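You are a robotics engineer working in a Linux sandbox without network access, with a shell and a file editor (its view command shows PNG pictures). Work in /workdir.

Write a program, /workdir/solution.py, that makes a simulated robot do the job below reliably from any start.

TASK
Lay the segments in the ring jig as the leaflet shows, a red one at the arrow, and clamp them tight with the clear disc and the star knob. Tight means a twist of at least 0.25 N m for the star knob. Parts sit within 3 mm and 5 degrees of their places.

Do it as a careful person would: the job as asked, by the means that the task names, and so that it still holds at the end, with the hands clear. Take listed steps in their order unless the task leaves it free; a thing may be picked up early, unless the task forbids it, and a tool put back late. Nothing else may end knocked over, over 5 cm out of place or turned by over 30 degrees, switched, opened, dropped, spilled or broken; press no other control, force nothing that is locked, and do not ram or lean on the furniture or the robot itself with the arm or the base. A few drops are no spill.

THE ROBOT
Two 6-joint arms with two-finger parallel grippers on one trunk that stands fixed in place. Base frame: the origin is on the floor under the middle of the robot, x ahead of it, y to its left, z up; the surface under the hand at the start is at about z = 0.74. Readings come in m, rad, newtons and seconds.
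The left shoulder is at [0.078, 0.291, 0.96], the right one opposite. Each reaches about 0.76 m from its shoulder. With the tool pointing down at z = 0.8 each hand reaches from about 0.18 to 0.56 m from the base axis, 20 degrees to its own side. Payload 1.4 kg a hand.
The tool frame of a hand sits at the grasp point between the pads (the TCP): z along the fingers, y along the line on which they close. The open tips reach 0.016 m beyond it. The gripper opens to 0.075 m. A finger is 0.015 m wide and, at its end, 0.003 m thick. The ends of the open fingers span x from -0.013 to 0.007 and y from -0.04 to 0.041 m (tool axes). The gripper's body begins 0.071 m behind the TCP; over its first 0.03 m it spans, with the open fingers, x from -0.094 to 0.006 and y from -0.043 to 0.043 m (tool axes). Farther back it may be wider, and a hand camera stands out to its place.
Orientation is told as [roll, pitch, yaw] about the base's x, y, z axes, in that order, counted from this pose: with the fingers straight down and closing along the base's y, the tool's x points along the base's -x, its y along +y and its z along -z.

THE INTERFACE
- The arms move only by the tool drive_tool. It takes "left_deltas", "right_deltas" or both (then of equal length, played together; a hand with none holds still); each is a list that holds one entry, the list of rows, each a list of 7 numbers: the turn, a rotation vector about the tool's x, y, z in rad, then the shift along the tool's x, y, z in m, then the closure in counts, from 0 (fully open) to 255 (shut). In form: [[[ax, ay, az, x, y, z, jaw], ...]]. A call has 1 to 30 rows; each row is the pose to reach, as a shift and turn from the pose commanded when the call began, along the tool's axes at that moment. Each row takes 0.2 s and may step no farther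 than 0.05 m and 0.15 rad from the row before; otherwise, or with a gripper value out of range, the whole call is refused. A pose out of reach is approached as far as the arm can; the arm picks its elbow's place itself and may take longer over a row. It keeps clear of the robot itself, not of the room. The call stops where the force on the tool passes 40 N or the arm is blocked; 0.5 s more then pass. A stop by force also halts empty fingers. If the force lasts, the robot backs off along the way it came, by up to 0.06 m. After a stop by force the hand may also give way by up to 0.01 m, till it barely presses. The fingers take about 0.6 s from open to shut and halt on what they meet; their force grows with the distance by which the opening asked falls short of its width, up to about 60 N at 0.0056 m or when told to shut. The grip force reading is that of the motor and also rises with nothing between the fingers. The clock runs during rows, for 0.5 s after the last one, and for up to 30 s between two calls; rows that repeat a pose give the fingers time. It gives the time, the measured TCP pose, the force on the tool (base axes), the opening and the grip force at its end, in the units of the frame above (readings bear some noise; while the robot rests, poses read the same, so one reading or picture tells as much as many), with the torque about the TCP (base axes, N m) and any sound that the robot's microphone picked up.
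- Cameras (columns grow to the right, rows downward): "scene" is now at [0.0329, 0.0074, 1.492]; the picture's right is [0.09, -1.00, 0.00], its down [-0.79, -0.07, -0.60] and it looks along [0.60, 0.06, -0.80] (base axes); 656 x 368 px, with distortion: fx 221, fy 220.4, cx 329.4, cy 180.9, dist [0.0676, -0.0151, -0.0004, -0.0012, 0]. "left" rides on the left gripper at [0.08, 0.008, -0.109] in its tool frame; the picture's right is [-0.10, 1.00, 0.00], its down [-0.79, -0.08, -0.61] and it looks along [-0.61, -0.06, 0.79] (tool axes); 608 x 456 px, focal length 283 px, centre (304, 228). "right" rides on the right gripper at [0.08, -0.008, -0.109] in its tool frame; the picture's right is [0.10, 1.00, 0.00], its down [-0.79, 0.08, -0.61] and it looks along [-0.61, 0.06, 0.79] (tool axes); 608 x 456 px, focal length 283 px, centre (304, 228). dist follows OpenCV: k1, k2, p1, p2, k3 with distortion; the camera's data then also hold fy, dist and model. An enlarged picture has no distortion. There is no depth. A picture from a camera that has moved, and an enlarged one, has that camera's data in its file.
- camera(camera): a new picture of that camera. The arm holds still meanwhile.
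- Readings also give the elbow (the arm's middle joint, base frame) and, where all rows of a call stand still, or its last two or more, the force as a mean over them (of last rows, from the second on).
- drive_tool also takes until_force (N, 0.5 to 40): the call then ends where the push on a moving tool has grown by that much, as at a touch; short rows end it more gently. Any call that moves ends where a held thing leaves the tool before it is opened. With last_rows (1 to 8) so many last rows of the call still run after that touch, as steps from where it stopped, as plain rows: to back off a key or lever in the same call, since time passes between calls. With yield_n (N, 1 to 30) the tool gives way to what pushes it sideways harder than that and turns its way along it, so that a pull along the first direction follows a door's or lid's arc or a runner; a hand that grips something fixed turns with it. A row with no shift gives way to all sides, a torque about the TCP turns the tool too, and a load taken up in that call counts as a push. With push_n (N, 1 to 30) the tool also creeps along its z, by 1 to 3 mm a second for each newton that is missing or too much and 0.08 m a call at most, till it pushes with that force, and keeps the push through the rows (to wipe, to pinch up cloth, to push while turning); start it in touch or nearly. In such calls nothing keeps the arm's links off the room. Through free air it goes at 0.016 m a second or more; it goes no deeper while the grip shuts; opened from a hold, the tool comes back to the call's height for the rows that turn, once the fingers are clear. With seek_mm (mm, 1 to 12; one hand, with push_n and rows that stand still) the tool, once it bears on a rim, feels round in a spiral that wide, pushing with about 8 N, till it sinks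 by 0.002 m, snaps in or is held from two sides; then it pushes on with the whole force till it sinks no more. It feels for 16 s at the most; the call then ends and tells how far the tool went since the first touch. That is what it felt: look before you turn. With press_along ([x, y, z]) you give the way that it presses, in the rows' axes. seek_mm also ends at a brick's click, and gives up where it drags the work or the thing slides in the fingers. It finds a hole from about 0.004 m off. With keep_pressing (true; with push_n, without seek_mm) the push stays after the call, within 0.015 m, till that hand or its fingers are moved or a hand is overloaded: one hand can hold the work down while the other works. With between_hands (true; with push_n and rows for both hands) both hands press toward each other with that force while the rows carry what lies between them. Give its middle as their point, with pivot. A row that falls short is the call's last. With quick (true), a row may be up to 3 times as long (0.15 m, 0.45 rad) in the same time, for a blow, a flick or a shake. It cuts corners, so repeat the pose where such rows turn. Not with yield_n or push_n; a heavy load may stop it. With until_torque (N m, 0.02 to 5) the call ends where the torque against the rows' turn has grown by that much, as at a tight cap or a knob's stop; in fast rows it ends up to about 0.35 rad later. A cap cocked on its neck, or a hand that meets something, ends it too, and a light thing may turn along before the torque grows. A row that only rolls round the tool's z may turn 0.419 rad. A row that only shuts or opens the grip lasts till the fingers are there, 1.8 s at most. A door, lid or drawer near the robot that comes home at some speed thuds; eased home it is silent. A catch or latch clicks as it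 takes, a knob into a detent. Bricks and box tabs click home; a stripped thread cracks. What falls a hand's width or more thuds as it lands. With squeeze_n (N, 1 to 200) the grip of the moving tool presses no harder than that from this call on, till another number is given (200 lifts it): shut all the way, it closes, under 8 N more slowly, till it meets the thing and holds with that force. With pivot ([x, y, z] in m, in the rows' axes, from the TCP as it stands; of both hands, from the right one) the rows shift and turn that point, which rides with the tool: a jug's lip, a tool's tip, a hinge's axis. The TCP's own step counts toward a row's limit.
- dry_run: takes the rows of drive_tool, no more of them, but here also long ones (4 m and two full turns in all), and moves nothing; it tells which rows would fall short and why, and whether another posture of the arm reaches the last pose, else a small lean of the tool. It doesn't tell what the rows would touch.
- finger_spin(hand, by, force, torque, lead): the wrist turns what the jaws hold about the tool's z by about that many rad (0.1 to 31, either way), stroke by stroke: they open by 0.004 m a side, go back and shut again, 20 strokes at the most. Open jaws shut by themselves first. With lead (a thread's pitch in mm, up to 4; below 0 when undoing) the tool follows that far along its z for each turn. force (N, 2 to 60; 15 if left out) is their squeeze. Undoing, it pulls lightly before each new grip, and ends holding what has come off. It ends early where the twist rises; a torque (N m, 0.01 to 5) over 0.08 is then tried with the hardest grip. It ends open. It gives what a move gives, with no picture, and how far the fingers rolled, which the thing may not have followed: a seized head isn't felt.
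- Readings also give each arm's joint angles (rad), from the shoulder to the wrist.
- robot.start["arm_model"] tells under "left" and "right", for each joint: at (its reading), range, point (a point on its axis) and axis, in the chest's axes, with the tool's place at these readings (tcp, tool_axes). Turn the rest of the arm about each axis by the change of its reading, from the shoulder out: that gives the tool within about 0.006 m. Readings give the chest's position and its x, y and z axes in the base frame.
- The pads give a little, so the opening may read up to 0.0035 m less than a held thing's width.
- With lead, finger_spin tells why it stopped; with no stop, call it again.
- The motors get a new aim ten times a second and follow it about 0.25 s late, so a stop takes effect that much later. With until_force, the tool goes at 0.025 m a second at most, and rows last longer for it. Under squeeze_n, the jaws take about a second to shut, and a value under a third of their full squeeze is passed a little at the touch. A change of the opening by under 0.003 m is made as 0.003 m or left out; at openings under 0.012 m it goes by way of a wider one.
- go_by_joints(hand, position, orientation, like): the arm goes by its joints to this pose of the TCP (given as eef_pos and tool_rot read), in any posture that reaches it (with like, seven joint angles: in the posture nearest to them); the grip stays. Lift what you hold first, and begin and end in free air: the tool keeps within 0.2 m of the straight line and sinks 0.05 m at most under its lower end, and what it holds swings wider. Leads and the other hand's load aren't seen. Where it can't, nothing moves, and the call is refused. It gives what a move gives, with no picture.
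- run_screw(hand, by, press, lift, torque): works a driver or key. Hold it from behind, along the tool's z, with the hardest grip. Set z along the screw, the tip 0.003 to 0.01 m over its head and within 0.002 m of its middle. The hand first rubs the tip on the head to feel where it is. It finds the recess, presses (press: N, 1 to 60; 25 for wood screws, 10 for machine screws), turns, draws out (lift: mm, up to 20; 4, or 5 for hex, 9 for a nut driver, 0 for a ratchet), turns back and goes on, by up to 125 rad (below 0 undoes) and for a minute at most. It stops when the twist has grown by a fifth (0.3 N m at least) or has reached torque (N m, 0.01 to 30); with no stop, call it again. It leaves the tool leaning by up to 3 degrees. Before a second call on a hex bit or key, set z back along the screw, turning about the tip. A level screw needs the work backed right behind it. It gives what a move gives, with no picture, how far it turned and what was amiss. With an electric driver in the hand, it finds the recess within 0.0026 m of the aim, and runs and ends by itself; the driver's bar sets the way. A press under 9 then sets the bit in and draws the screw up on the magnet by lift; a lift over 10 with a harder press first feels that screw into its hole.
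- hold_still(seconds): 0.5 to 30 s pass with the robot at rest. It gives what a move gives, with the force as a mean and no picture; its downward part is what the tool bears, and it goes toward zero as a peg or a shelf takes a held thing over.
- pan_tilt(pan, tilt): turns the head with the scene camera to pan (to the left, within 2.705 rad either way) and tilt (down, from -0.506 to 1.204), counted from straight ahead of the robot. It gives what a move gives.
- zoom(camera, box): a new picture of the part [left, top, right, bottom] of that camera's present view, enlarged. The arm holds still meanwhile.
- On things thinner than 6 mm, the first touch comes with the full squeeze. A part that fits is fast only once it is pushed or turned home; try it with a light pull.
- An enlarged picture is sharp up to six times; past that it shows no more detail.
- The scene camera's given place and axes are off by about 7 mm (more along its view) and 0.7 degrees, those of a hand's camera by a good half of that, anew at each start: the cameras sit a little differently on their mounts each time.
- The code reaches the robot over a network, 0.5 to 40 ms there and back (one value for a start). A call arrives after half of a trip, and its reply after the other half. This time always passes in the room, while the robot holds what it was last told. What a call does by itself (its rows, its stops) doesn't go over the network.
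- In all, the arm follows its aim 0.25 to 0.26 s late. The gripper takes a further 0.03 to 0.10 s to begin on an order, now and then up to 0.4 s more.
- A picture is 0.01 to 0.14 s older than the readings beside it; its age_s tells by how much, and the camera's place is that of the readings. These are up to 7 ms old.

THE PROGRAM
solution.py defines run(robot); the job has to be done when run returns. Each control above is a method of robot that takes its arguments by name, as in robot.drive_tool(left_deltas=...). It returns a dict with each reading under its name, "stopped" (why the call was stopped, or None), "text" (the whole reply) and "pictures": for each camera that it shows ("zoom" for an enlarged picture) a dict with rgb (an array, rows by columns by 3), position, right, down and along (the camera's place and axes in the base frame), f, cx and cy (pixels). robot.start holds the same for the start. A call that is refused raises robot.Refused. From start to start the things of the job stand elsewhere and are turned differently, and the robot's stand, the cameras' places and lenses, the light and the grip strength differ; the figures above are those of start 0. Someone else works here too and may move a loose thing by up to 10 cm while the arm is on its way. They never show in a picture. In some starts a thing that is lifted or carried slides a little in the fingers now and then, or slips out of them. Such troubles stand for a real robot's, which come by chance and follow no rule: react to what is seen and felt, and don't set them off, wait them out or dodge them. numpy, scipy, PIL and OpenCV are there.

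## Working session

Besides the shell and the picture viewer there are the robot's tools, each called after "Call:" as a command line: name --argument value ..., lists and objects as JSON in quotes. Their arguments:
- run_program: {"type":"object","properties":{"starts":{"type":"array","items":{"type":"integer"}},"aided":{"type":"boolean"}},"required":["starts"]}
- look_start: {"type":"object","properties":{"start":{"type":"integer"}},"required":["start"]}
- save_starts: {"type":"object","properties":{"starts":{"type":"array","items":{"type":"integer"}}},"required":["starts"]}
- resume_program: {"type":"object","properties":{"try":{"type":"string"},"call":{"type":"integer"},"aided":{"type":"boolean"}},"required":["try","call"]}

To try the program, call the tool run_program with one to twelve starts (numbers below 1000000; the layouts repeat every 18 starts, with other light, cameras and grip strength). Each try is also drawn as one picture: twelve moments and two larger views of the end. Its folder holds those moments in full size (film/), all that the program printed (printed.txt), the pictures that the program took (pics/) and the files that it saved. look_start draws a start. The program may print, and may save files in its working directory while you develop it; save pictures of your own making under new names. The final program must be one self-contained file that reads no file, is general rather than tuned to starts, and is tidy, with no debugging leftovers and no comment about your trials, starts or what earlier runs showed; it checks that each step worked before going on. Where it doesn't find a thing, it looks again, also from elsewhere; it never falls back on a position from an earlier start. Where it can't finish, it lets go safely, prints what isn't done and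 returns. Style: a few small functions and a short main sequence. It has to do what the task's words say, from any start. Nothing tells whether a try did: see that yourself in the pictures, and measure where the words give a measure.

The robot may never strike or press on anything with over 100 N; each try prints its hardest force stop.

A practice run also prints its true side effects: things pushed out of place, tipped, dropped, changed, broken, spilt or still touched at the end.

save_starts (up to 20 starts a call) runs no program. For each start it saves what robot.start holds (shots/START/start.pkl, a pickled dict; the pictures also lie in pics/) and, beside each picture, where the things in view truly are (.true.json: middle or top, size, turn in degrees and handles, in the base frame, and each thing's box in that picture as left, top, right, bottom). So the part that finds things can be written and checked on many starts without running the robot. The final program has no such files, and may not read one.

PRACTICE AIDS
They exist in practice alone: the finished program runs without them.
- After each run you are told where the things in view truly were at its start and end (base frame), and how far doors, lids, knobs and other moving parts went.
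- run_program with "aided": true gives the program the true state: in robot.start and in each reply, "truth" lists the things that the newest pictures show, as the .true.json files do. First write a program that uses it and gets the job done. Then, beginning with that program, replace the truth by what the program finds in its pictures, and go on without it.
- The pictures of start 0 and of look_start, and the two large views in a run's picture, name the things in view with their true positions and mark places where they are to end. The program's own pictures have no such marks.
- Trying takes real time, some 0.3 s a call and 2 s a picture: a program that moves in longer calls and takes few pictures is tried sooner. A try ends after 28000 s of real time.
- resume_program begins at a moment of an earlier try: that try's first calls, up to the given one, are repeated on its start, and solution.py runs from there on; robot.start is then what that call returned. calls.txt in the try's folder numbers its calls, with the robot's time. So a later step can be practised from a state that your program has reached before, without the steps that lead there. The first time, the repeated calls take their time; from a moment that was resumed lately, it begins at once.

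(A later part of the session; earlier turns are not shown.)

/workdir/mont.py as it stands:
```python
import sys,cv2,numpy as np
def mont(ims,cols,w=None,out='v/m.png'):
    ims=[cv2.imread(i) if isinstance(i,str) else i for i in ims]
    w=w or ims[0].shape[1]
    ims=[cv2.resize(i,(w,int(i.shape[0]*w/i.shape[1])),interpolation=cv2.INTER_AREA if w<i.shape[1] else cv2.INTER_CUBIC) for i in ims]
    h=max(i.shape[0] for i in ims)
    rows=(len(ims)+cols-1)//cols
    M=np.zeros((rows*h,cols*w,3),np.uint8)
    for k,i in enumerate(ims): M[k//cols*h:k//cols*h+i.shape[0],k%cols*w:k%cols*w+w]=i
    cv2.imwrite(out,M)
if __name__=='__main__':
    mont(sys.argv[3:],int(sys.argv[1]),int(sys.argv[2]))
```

Call:
run_program --starts '[19,20,21,28,32,33,35,24]' --aided true

```text
start 19: the program ran to its end; ended at 7 s after 13 calls; force stops 0; side effects: none; picture: runs/010_start19/film.png
truly, at the start (base frame, m): ring jig middle [0.48, -0.24, 0.775], turned -90.0 degrees; red wood segment middle [0.49, -0.012, 0.768], turned -96.0 degrees; pale wood segment middle [0.363, 0.1, 0.755], turned 106.0 degrees; dark wood segment middle [0.617, 0.038, 0.754], turned 83.0 degrees; pale wood segment middle [0.366, -0.054, 0.75], turned -8.0 degrees; red wood segment middle [0.424, 0.052, 0.768], turned -93.0 degrees; pale wood segment middle [0.583, -0.019, 0.768], turned 18.0 degrees; dark wood segment middle [0.471, 0.173, 0.754], turned -158.0 degrees; pale wood segment middle [0.511, -0.074, 0.768], turned -1.0 degrees; red wood segment middle [0.582, -0.079, 0.768], turned -170.0 degrees; pale wood segment middle [0.49, 0.052, 0.768], turned -93.0 degrees; dark wood segment middle [0.424, -0.012, 0.768], turned -96.0 degrees; pale wood segment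 middle [0.576, 0.16, 0.763], turned 45.0 degrees; press disc middle [0.456, -0.584, 0.769], turned -132.0 degrees; star knob middle [0.487, -0.432, 0.769], turned -180.0 degrees; segment board middle [0.49, 0.02, 0.749], turned -90.0 degrees
truly, at the end (base frame, m): ring jig middle [0.48, -0.24, 0.775], turned -90.0 degrees; red wood segment middle [0.49, -0.012, 0.768], turned -96.0 degrees; pale wood segment middle [0.363, 0.1, 0.755], turned 106.0 degrees; dark wood segment middle [0.617, 0.038, 0.754], turned 83.0 degrees; pale wood segment middle [0.366, -0.054, 0.75], turned -8.0 degrees; red wood segment middle [0.424, 0.052, 0.768], turned -93.0 degrees; pale wood segment middle [0.583, -0.019, 0.768], turned 18.0 degrees; dark wood segment middle [0.471, 0.173, 0.754], turned -158.0 degrees; pale wood segment middle [0.511, -0.074, 0.768], turned -1.0 degrees; red wood segment middle [0.582, -0.079, 0.768], turned -170.0 degrees; pale wood segment middle [0.49, 0.052, 0.768], turned -93.0 degrees; dark wood segment middle [0.424, -0.012, 0.768], turned -96.0 degrees; pale wood segment middle [0.576, 0.16, 0.763], turned 45.0 degrees; press disc middle [0.456, -0.584, 0.769], turned -132.0 degrees; star knob middle [0.487, -0.432, 0.769], turned -180.0 degrees
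[ 0.005 -0.005  0.005  0.002 -0.01   0.003] [0.275 0.303 1.083] [ 0.007 -0.004 -0.003  0.004  0.002  0.   ] [ 0.177 -0.48   1.085]

start 20: the program ran to its end; ended at 8 s after 13 calls; force stops 0; side effects: none; picture: runs/010_start20/film.png
truly, at the start (base frame, m): ring jig middle [0.48, -0.14, 0.775], turned -90.0 degrees; red wood segment middle [0.497, 0.105, 0.768], turned 80.0 degrees; pale wood segment middle [0.393, 0.261, 0.763], turned -49.0 degrees; dark wood segment middle [0.565, 0.17, 0.768], turned -125.0 degrees; pale wood segment middle [0.334, -0.015, 0.75], turned 156.0 degrees; red wood segment middle [0.422, 0.155, 0.768], turned -90.0 degrees; pale wood segment middle [0.557, 0.099, 0.768], turned -93.0 degrees; dark wood segment middle [0.494, 0.327, 0.75], turned -20.0 degrees; pale wood segment middle [0.471, 0.045, 0.768], turned -34.0 degrees; red wood segment middle [0.56, 0.035, 0.768], turned -80.0 degrees; pale wood segment middle [0.473, 0.165, 0.768], turned -111.0 degrees; dark wood segment middle [0.346, 0.075, 0.75], turned 90.0 degrees; pale wood segment middle [0.549, 0.251, 0.768], turned 119.0 degrees; press disc middle [0.532, -0.472, 0.769], turned 91.0 degrees; star knob middle [0.45, -0.325, 0.769], turned -91.0 degrees; segment board middle [0.489, 0.127, 0.749], turned -87.0 degrees
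truly, at the end (base frame, m): ring jig middle [0.48, -0.14, 0.775], turned -90.0 degrees; red wood segment middle [0.497, 0.105, 0.768], turned 80.0 degrees; pale wood segment middle [0.393, 0.261, 0.763], turned -49.0 degrees; dark wood segment middle [0.565, 0.17, 0.768], turned -125.0 degrees; pale wood segment middle [0.334, -0.015, 0.75], turned 156.0 degrees; red wood segment middle [0.422, 0.155, 0.768], turned -90.0 degrees; pale wood segment middle [0.557, 0.099, 0.768], turned -93.0 degrees; dark wood segment middle [0.494, 0.327, 0.75], turned -20.0 degrees; pale wood segment middle [0.471, 0.045, 0.768], turned -34.0 degrees; red wood segment middle [0.56, 0.035, 0.768], turned -80.0 degrees; pale wood segment middle [0.473, 0.165, 0.768], turned -111.0 degrees; dark wood segment middle [0.346, 0.075, 0.75], turned 90.0 degrees; pale wood segment middle [0.549, 0.251, 0.768], turned 119.0 degrees; press disc middle [0.532, -0.472, 0.769], turned 91.0 degrees; star knob middle [0.45, -0.325, 0.769], turned -91.0 degrees; press board middle [0.488, -0.421, 0.753], turned -91.0 degrees
[-0.003 -0.007  0.004  0.001 -0.    -0.   ] [0.275 0.299 1.083] [-0.01  -0.01   0.012 -0.005 -0.011 -0.01 ] [ 0.175 -0.481  1.082]

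start 21: the program ran to its end; ended at 8 s after 13 calls; force stops 0; side effects: none; picture: runs/010_start21/film.png
truly, at the start (base frame, m): ring jig middle [0.48, -0.19, 0.775], turned -90.0 degrees; red wood segment middle [0.474, 0.027, 0.768], turned -9.0 degrees; pale wood segment middle [0.424, 0.235, 0.754], turned 164.0 degrees; dark wood segment middle [0.58, 0.144, 0.768], turned -161.0 degrees; pale wood segment middle [0.424, -0.026, 0.768], turned -83.0 degrees; red wood segment middle [0.424, 0.102, 0.768], turned -93.0 degrees; pale wood segment middle [0.543, 0.061, 0.768], turned 175.0 degrees; dark wood segment middle [0.479, 0.221, 0.754], turned -170.0 degrees; pale wood segment middle [0.49, -0.026, 0.768], turned -90.0 degrees; red wood segment middle [0.556, -0.026, 0.768], turned -83.0 degrees; pale wood segment middle [0.49, 0.102, 0.768], turned -93.0 degrees; dark wood segment middle [0.424, 0.038, 0.768], turned -96.0 degrees; pale wood segment middle [0.58, 0.238, 0.755], turned -16.0 degrees; press disc middle [0.477, -0.547, 0.769], turned -165.0 degrees; star knob middle [0.424, -0.393, 0.769], turned -56.0 degrees; segment board middle [0.49, 0.07, 0.749], turned -90.0 degrees
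truly, at the end (base frame, m): ring jig middle [0.48, -0.19, 0.775], turned -90.0 degrees; red wood segment middle [0.474, 0.027, 0.768], turned -9.0 degrees; pale wood segment middle [0.424, 0.235, 0.754], turned 164.0 degrees; dark wood segment middle [0.58, 0.144, 0.768], turned -161.0 degrees; pale wood segment middle [0.424, -0.026, 0.768], turned -83.0 degrees; red wood segment middle [0.424, 0.102, 0.768], turned -93.0 degrees; pale wood segment middle [0.543, 0.061, 0.768], turned 175.0 degrees; dark wood segment middle [0.479, 0.221, 0.754], turned -170.0 degrees; pale wood segment middle [0.49, -0.026, 0.768], turned -90.0 degrees; red wood segment middle [0.556, -0.026, 0.768], turned -83.0 degrees; pale wood segment middle [0.49, 0.102, 0.768], turned -93.0 degrees; dark wood segment middle [0.424, 0.038, 0.768], turned -96.0 degrees; pale wood segment middle [0.58, 0.238, 0.755], turned -16.0 degrees; press disc middle [0.477, -0.547, 0.769], turned -165.0 degrees; star knob middle [0.424, -0.393, 0.769], turned -56.0 degrees
[-0.009 -0.004 -0.     0.007 -0.01  -0.006] [0.274 0.299 1.084] [ 0.004 -0.003  0.001  0.003  0.004 -0.   ] [ 0.176 -0.481  1.084]

start 28: the program ran to its end; ended at 8 s after 13 calls; force stops 0; side effects: none; picture: runs/010_start28/film.png
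truly, at the start (base frame, m): ring jig middle [0.48, -0.09, 0.775], turned -90.0 degrees; red wood segment middle [0.49, 0.138, 0.768], turned -96.0 degrees; pale wood segment middle [0.424, 0.266, 0.768], turned -86.0 degrees; dark wood segment middle [0.556, 0.202, 0.768], turned -90.0 degrees; pale wood segment middle [0.424, 0.074, 0.768], turned -83.0 degrees; red wood segment middle [0.424, 0.202, 0.768], turned -93.0 degrees; pale wood segment middle [0.556, 0.138, 0.768], turned -96.0 degrees; dark wood segment middle [0.489, 0.284, 0.768], turned 143.0 degrees; pale wood segment middle [0.5, 0.079, 0.768], turned 155.0 degrees; red wood segment middle [0.615, 0.037, 0.755], turned -124.0 degrees; pale wood segment middle [0.49, 0.202, 0.768], turned -93.0 degrees; dark wood segment middle [0.352, 0.147, 0.755], turned 56.0 degrees; pale wood segment middle [0.581, 0.293, 0.768], turned 28.0 degrees; press disc middle [0.447, -0.42, 0.769], turned -135.0 degrees; star knob middle [0.447, -0.263, 0.769], turned -90.0 degrees; segment board middle [0.49, 0.17, 0.749], turned -90.0 degrees
truly, at the end (base frame, m): ring jig middle [0.48, -0.09, 0.775], turned -90.0 degrees; red wood segment middle [0.49, 0.138, 0.768], turned -96.0 degrees; pale wood segment middle [0.424, 0.266, 0.768], turned -86.0 degrees; dark wood segment middle [0.556, 0.202, 0.768], turned -90.0 degrees; pale wood segment middle [0.424, 0.074, 0.768], turned -83.0 degrees; red wood segment middle [0.424, 0.202, 0.768], turned -93.0 degrees; pale wood segment middle [0.556, 0.138, 0.768], turned -96.0 degrees; dark wood segment middle [0.489, 0.284, 0.768], turned 143.0 degrees; pale wood segment middle [0.5, 0.079, 0.768], turned 155.0 degrees; red wood segment middle [0.615,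 0.037, 0.755], turned -124.0 degrees; pale wood segment middle [0.49, 0.202, 0.768], turned -93.0 degrees; dark wood segment middle [0.352, 0.147, 0.755], turned 56.0 degrees; pale wood segment middle [0.581, 0.293, 0.768], turned 28.0 degrees; press disc middle [0.447, -0.42, 0.769], turned -135.0 degrees; star knob middle [0.447, -0.263, 0.769], turned -90.0 degrees; segment board middle [0.49, 0.17, 0.749], turned -90.0 degrees
[-0.003 -0.004  0.005  0.001 -0.003  0.   ] [0.275 0.3   1.083] [-0.003 -0.008  0.006 -0.004  0.007  0.   ] [ 0.175 -0.482  1.084]

start 32: the program ran to its end; ended at 8 s after 13 calls; force stops 0; side effects: none; picture: runs/010_start32/film.png
truly, at the start (base frame, m): ring jig middle [0.48, -0.24, 0.775], turned -90.0 degrees; red wood segment middle [0.483, -0.014, 0.768], turned -98.0 degrees; pale wood segment middle [0.422, 0.116, 0.768], turned -88.0 degrees; dark wood segment middle [0.551, 0.047, 0.768], turned -92.0 degrees; pale wood segment middle [0.359, -0.105, 0.754], turned -80.0 degrees; red wood segment middle [0.365, 0.081, 0.754], turned -104.0 degrees; pale wood segment middle [0.624, -0.038, 0.758], turned -107.0 degrees; dark wood segment middle [0.512, 0.122, 0.768], turned 72.0 degrees; pale wood segment middle [0.463, -0.079, 0.768], turned 76.0 degrees; red wood segment middle [0.546, -0.081, 0.768], turned -85.0 degrees; pale wood segment middle [0.486, 0.05, 0.768], turned -95.0 degrees; dark wood segment middle [0.437, 0.003, 0.768], turned 96.0 degrees; pale wood segment middle [0.578, 0.163, 0.755], turned -107.0 degrees; press disc middle [0.495, -0.544, 0.769], turned -89.0 degrees; star knob middle [0.415, -0.387, 0.769], turned 61.0 degrees; segment board middle [0.484, 0.018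, 0.749], turned -92.0 degrees
truly, at the end (base frame, m): ring jig middle [0.48, -0.24, 0.775], turned -90.0 degrees; red wood segment middle [0.483, -0.014, 0.768], turned -98.0 degrees; pale wood segment middle [0.422, 0.116, 0.768], turned -88.0 degrees; dark wood segment middle [0.551, 0.047, 0.768], turned -92.0 degrees; pale wood segment middle [0.359, -0.105, 0.754], turned -80.0 degrees; red wood segment middle [0.365, 0.081, 0.754], turned -104.0 degrees; pale wood segment middle [0.624, -0.038, 0.758], turned -107.0 degrees; dark wood segment middle [0.512, 0.122, 0.768], turned 72.0 degrees; pale wood segment middle [0.463, -0.079, 0.768], turned 76.0 degrees; red wood segment middle [0.546, -0.081, 0.768], turned -85.0 degrees; pale wood segment middle [0.486, 0.05, 0.768], turned -95.0 degrees; dark wood segment middle [0.437, 0.003, 0.768], turned 96.0 degrees; pale wood segment middle [0.578, 0.163, 0.755], turned -107.0 degrees; press disc middle [0.495, -0.544, 0.769], turned -89.0 degrees; star knob middle [0.415, -0.387, 0.769], turned 61.0 degrees
[-0.007 -0.01   0.004  0.004 -0.008 -0.006] [0.274 0.3   1.084] [-0.    -0.003  0.003 -0.001 -0.001 -0.001] [ 0.177 -0.481  1.083]

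start 33: the program ran to its end; ended at 7 s after 13 calls; force stops 0; side effects: none; picture: runs/010_start33/film.png
truly, at the start (base frame, m): ring jig middle [0.48, -0.14, 0.775], turned -90.0 degrees; red wood segment middle [0.488, 0.082, 0.768], turned -99.0 degrees; pale wood segment middle [0.361, 0.233, 0.755], turned -78.0 degrees; dark wood segment middle [0.582, 0.129, 0.768], turned -67.0 degrees; pale wood segment middle [0.326, 0.014, 0.75], turned -105.0 degrees; red wood segment middle [0.358, 0.126, 0.755], turned 90.0 degrees; pale wood segment middle [0.563, 0.072, 0.768], turned -26.0 degrees; dark wood segment middle [0.493, 0.21, 0.768], turned -89.0 degrees; pale wood segment middle [0.485, 0.018, 0.768], turned -93.0 degrees; red wood segment middle [0.551, 0.015, 0.768], turned -86.0 degrees; pale wood segment middle [0.491, 0.146, 0.768], turned -96.0 degrees; dark wood segment middle [0.422, 0.085, 0.768], turned -99.0 degrees; pale wood segment middle [0.584, 0.221, 0.768], turned -31.0 degrees; press disc middle [0.436, -0.472, 0.769], turned -96.0 degrees; star knob middle [0.487, -0.3, 0.769], turned 109.0 degrees; segment board middle [0.489, 0.114, 0.749], turned -93.0 degrees
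truly, at the end (base frame, m): ring jig middle [0.48, -0.14, 0.775], turned -90.0 degrees; red wood segment middle [0.488, 0.082, 0.768], turned -99.0 degrees; pale wood segment middle [0.361, 0.233, 0.755], turned -78.0 degrees; dark wood segment middle [0.582, 0.129, 0.768], turned -67.0 degrees; pale wood segment middle [0.326, 0.014, 0.75], turned -105.0 degrees; red wood segment middle [0.358, 0.126, 0.755], turned 90.0 degrees; pale wood segment middle [0.563, 0.072, 0.768], turned -26.0 degrees; dark wood segment middle [0.493, 0.21, 0.768], turned -89.0 degrees; pale wood segment middle [0.485, 0.018, 0.768], turned -93.0 degrees; red wood segment middle [0.551, 0.015, 0.768], turned -86.0 degrees; pale wood segment middle [0.491, 0.146, 0.768], turned -96.0 degrees; dark wood segment middle [0.422, 0.085, 0.768], turned -99.0 degrees; pale wood segment middle [0.584, 0.221, 0.768], turned -31.0 degrees; press disc middle [0.436, -0.472, 0.769], turned -96.0 degrees; star knob middle [0.487, -0.3, 0.769], turned 109.0 degrees; segment board middle [0.489, 0.114, 0.749], turned -93.0 degrees
[-0.006  0.002  0.005  0.005 -0.003 -0.005] [0.275 0.299 1.081] [-0.001 -0.004  0.002  0.004  0.007 -0.004] [ 0.175 -0.481  1.083]

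start 35: the program ran to its end; ended at 8 s after 13 calls; force stops 0; side effects: none; picture: runs/010_start35/film.png
truly, at the start (base frame, m): ring jig middle [0.48, -0.14, 0.775], turned -90.0 degrees; red wood segment middle [0.496, 0.107, 0.768], turned -91.0 degrees; pale wood segment middle [0.429, 0.263, 0.768], turned -130.0 degrees; dark wood segment middle [0.612, 0.196, 0.754], turned 77.0 degrees; pale wood segment middle [0.424, 0.006, 0.768], turned -158.0 degrees; red wood segment middle [0.425, 0.165, 0.768], turned -88.0 degrees; pale wood segment middle [0.587, 0.121, 0.768], turned 39.0 degrees; dark wood segment middle [0.485, 0.234, 0.768], turned -81.0 degrees; pale wood segment middle [0.535, 0.019, 0.768], turned 147.0 degrees; red wood segment middle [0.593, 0.05, 0.768], turned -73.0 degrees; pale wood segment middle [0.49, 0.17, 0.768], turned -88.0 degrees; dark wood segment middle [0.376, 0.086, 0.755], turned -84.0 degrees; pale wood segment middle [0.559, 0.27, 0.768], turned -37.0 degrees; press disc middle [0.455, -0.5, 0.769], turned -27.0 degrees; star knob middle [0.474, -0.342, 0.769], turned -95.0 degrees; segment board middle [0.493, 0.139, 0.749], turned -85.0 degrees
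truly, at the end (base frame, m): ring jig middle [0.48, -0.14, 0.775], turned -90.0 degrees; red wood segment middle [0.496, 0.107, 0.768], turned -91.0 degrees; pale wood segment middle [0.429, 0.263, 0.768], turned -130.0 degrees; dark wood segment middle [0.612, 0.196, 0.754], turned 77.0 degrees; pale wood segment middle [0.424, 0.006, 0.768], turned -158.0 degrees; red wood segment middle [0.425, 0.165, 0.768], turned -88.0 degrees; pale wood segment middle [0.587, 0.121, 0.768], turned 39.0 degrees; dark wood segment middle [0.485, 0.234, 0.768], turned -81.0 degrees; pale wood segment middle [0.535, 0.019, 0.768], turned 147.0 degrees; red wood segment middle [0.593, 0.05, 0.768], turned -73.0 degrees; pale wood segment middle [0.49, 0.17, 0.768], turned -88.0 degrees; dark wood segment middle [0.376, 0.086, 0.755], turned -84.0 degrees; pale wood segment middle [0.559, 0.27, 0.768], turned -37.0 degrees; press disc middle [0.455, -0.5, 0.769], turned -27.0 degrees; star knob middle [0.474, -0.342, 0.769], turned -95.0 degrees; segment board middle [0.493, 0.139, 0.749], turned -85.0 degrees
[-0.002 -0.004 -0.001  0.001 -0.003 -0.002] [0.275 0.3   1.084] [ 0.005 -0.007  0.002 -0.006  0.005 -0.001] [ 0.177 -0.482  1.085]

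start 24: the program ran to its end; ended at 8 s after 13 calls; force stops 0; side effects: none; picture: runs/010_start24/film.png
truly, at the start (base frame, m): ring jig middle [0.464, -0.203, 0.775], turned 88.0 degrees; red wood segment middle [0.497, 0.035, 0.768], turned -99.0 degrees; pale wood segment middle [0.414, 0.182, 0.768], turned 27.0 degrees; dark wood segment middle [0.629, 0.107, 0.754], turned 88.0 degrees; pale wood segment middle [0.348, -0.048, 0.75], turned -8.0 degrees; red wood segment middle [0.376, 0.148, 0.755], turned 63.0 degrees; pale wood segment middle [0.591, 0.03, 0.768], turned -173.0 degrees; dark wood segment middle [0.503, 0.163, 0.768], turned -89.0 degrees; pale wood segment middle [0.494, -0.029, 0.768], turned -93.0 degrees; red wood segment middle [0.56, -0.032, 0.768], turned -86.0 degrees; pale wood segment middle [0.5, 0.099, 0.768], turned -96.0 degrees; dark wood segment middle [0.418, 0.044, 0.768], turned -18.0 degrees; pale wood segment middle [0.563, 0.233, 0.754], turned 162.0 degrees; press disc middle [0.52, -0.504, 0.769], turned -166.0 degrees; star knob middle [0.408, -0.351, 0.769], turned -5.0 degrees; segment board middle [0.498, 0.067, 0.749], turned -93.0 degrees
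truly, at the end (base frame, m): ring jig middle [0.464, -0.203, 0.775], turned 88.0 degrees; red wood segment middle [0.497, 0.035, 0.768], turned -99.0 degrees; pale wood segment middle [0.414, 0.182, 0.768], turned 27.0 degrees; dark wood segment middle [0.629, 0.107, 0.754], turned 88.0 degrees; pale wood segment middle [0.348, -0.048, 0.75], turned -8.0 degrees; red wood segment middle [0.376, 0.148, 0.755], turned 63.0 degrees; pale wood segment middle [0.591, 0.03, 0.768], turned -173.0 degrees; dark wood segment middle [0.503, 0.163, 0.768], turned -89.0 degrees; pale wood segment middle [0.494, -0.029, 0.768], turned -93.0 degrees; red wood segment middle [0.56, -0.032, 0.768], turned -86.0 degrees; pale wood segment middle [0.5, 0.099, 0.768], turned -96.0 degrees; dark wood segment middle [0.418, 0.044, 0.768], turned -18.0 degrees; pale wood segment middle [0.563, 0.233, 0.754], turned 162.0 degrees; press disc middle [0.52, -0.504, 0.769], turned -166.0 degrees; star knob middle [0.408, -0.351, 0.769], turned -5.0 degrees
[-0.001 -0.002  0.006 -0.001 -0.002  0.001] [0.276 0.3   1.082] [ 0.014 -0.006  0.001  0.003  0.021  0.007] [ 0.176 -0.481  1.084]
```

```bash
cd /workdir; python3 - <<'E'
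import pickle,cv2,numpy as np
from mont import mont
ims=[]
for s in (19,28,33,24):
    d=pickle.load(open(f'runs/010_start{s}/data.pkl','rb'))
    ims+=[d['wide']['rgb'][...,::-1].copy()]
mont(ims,2,656)
E
```

```text
(no output)
```

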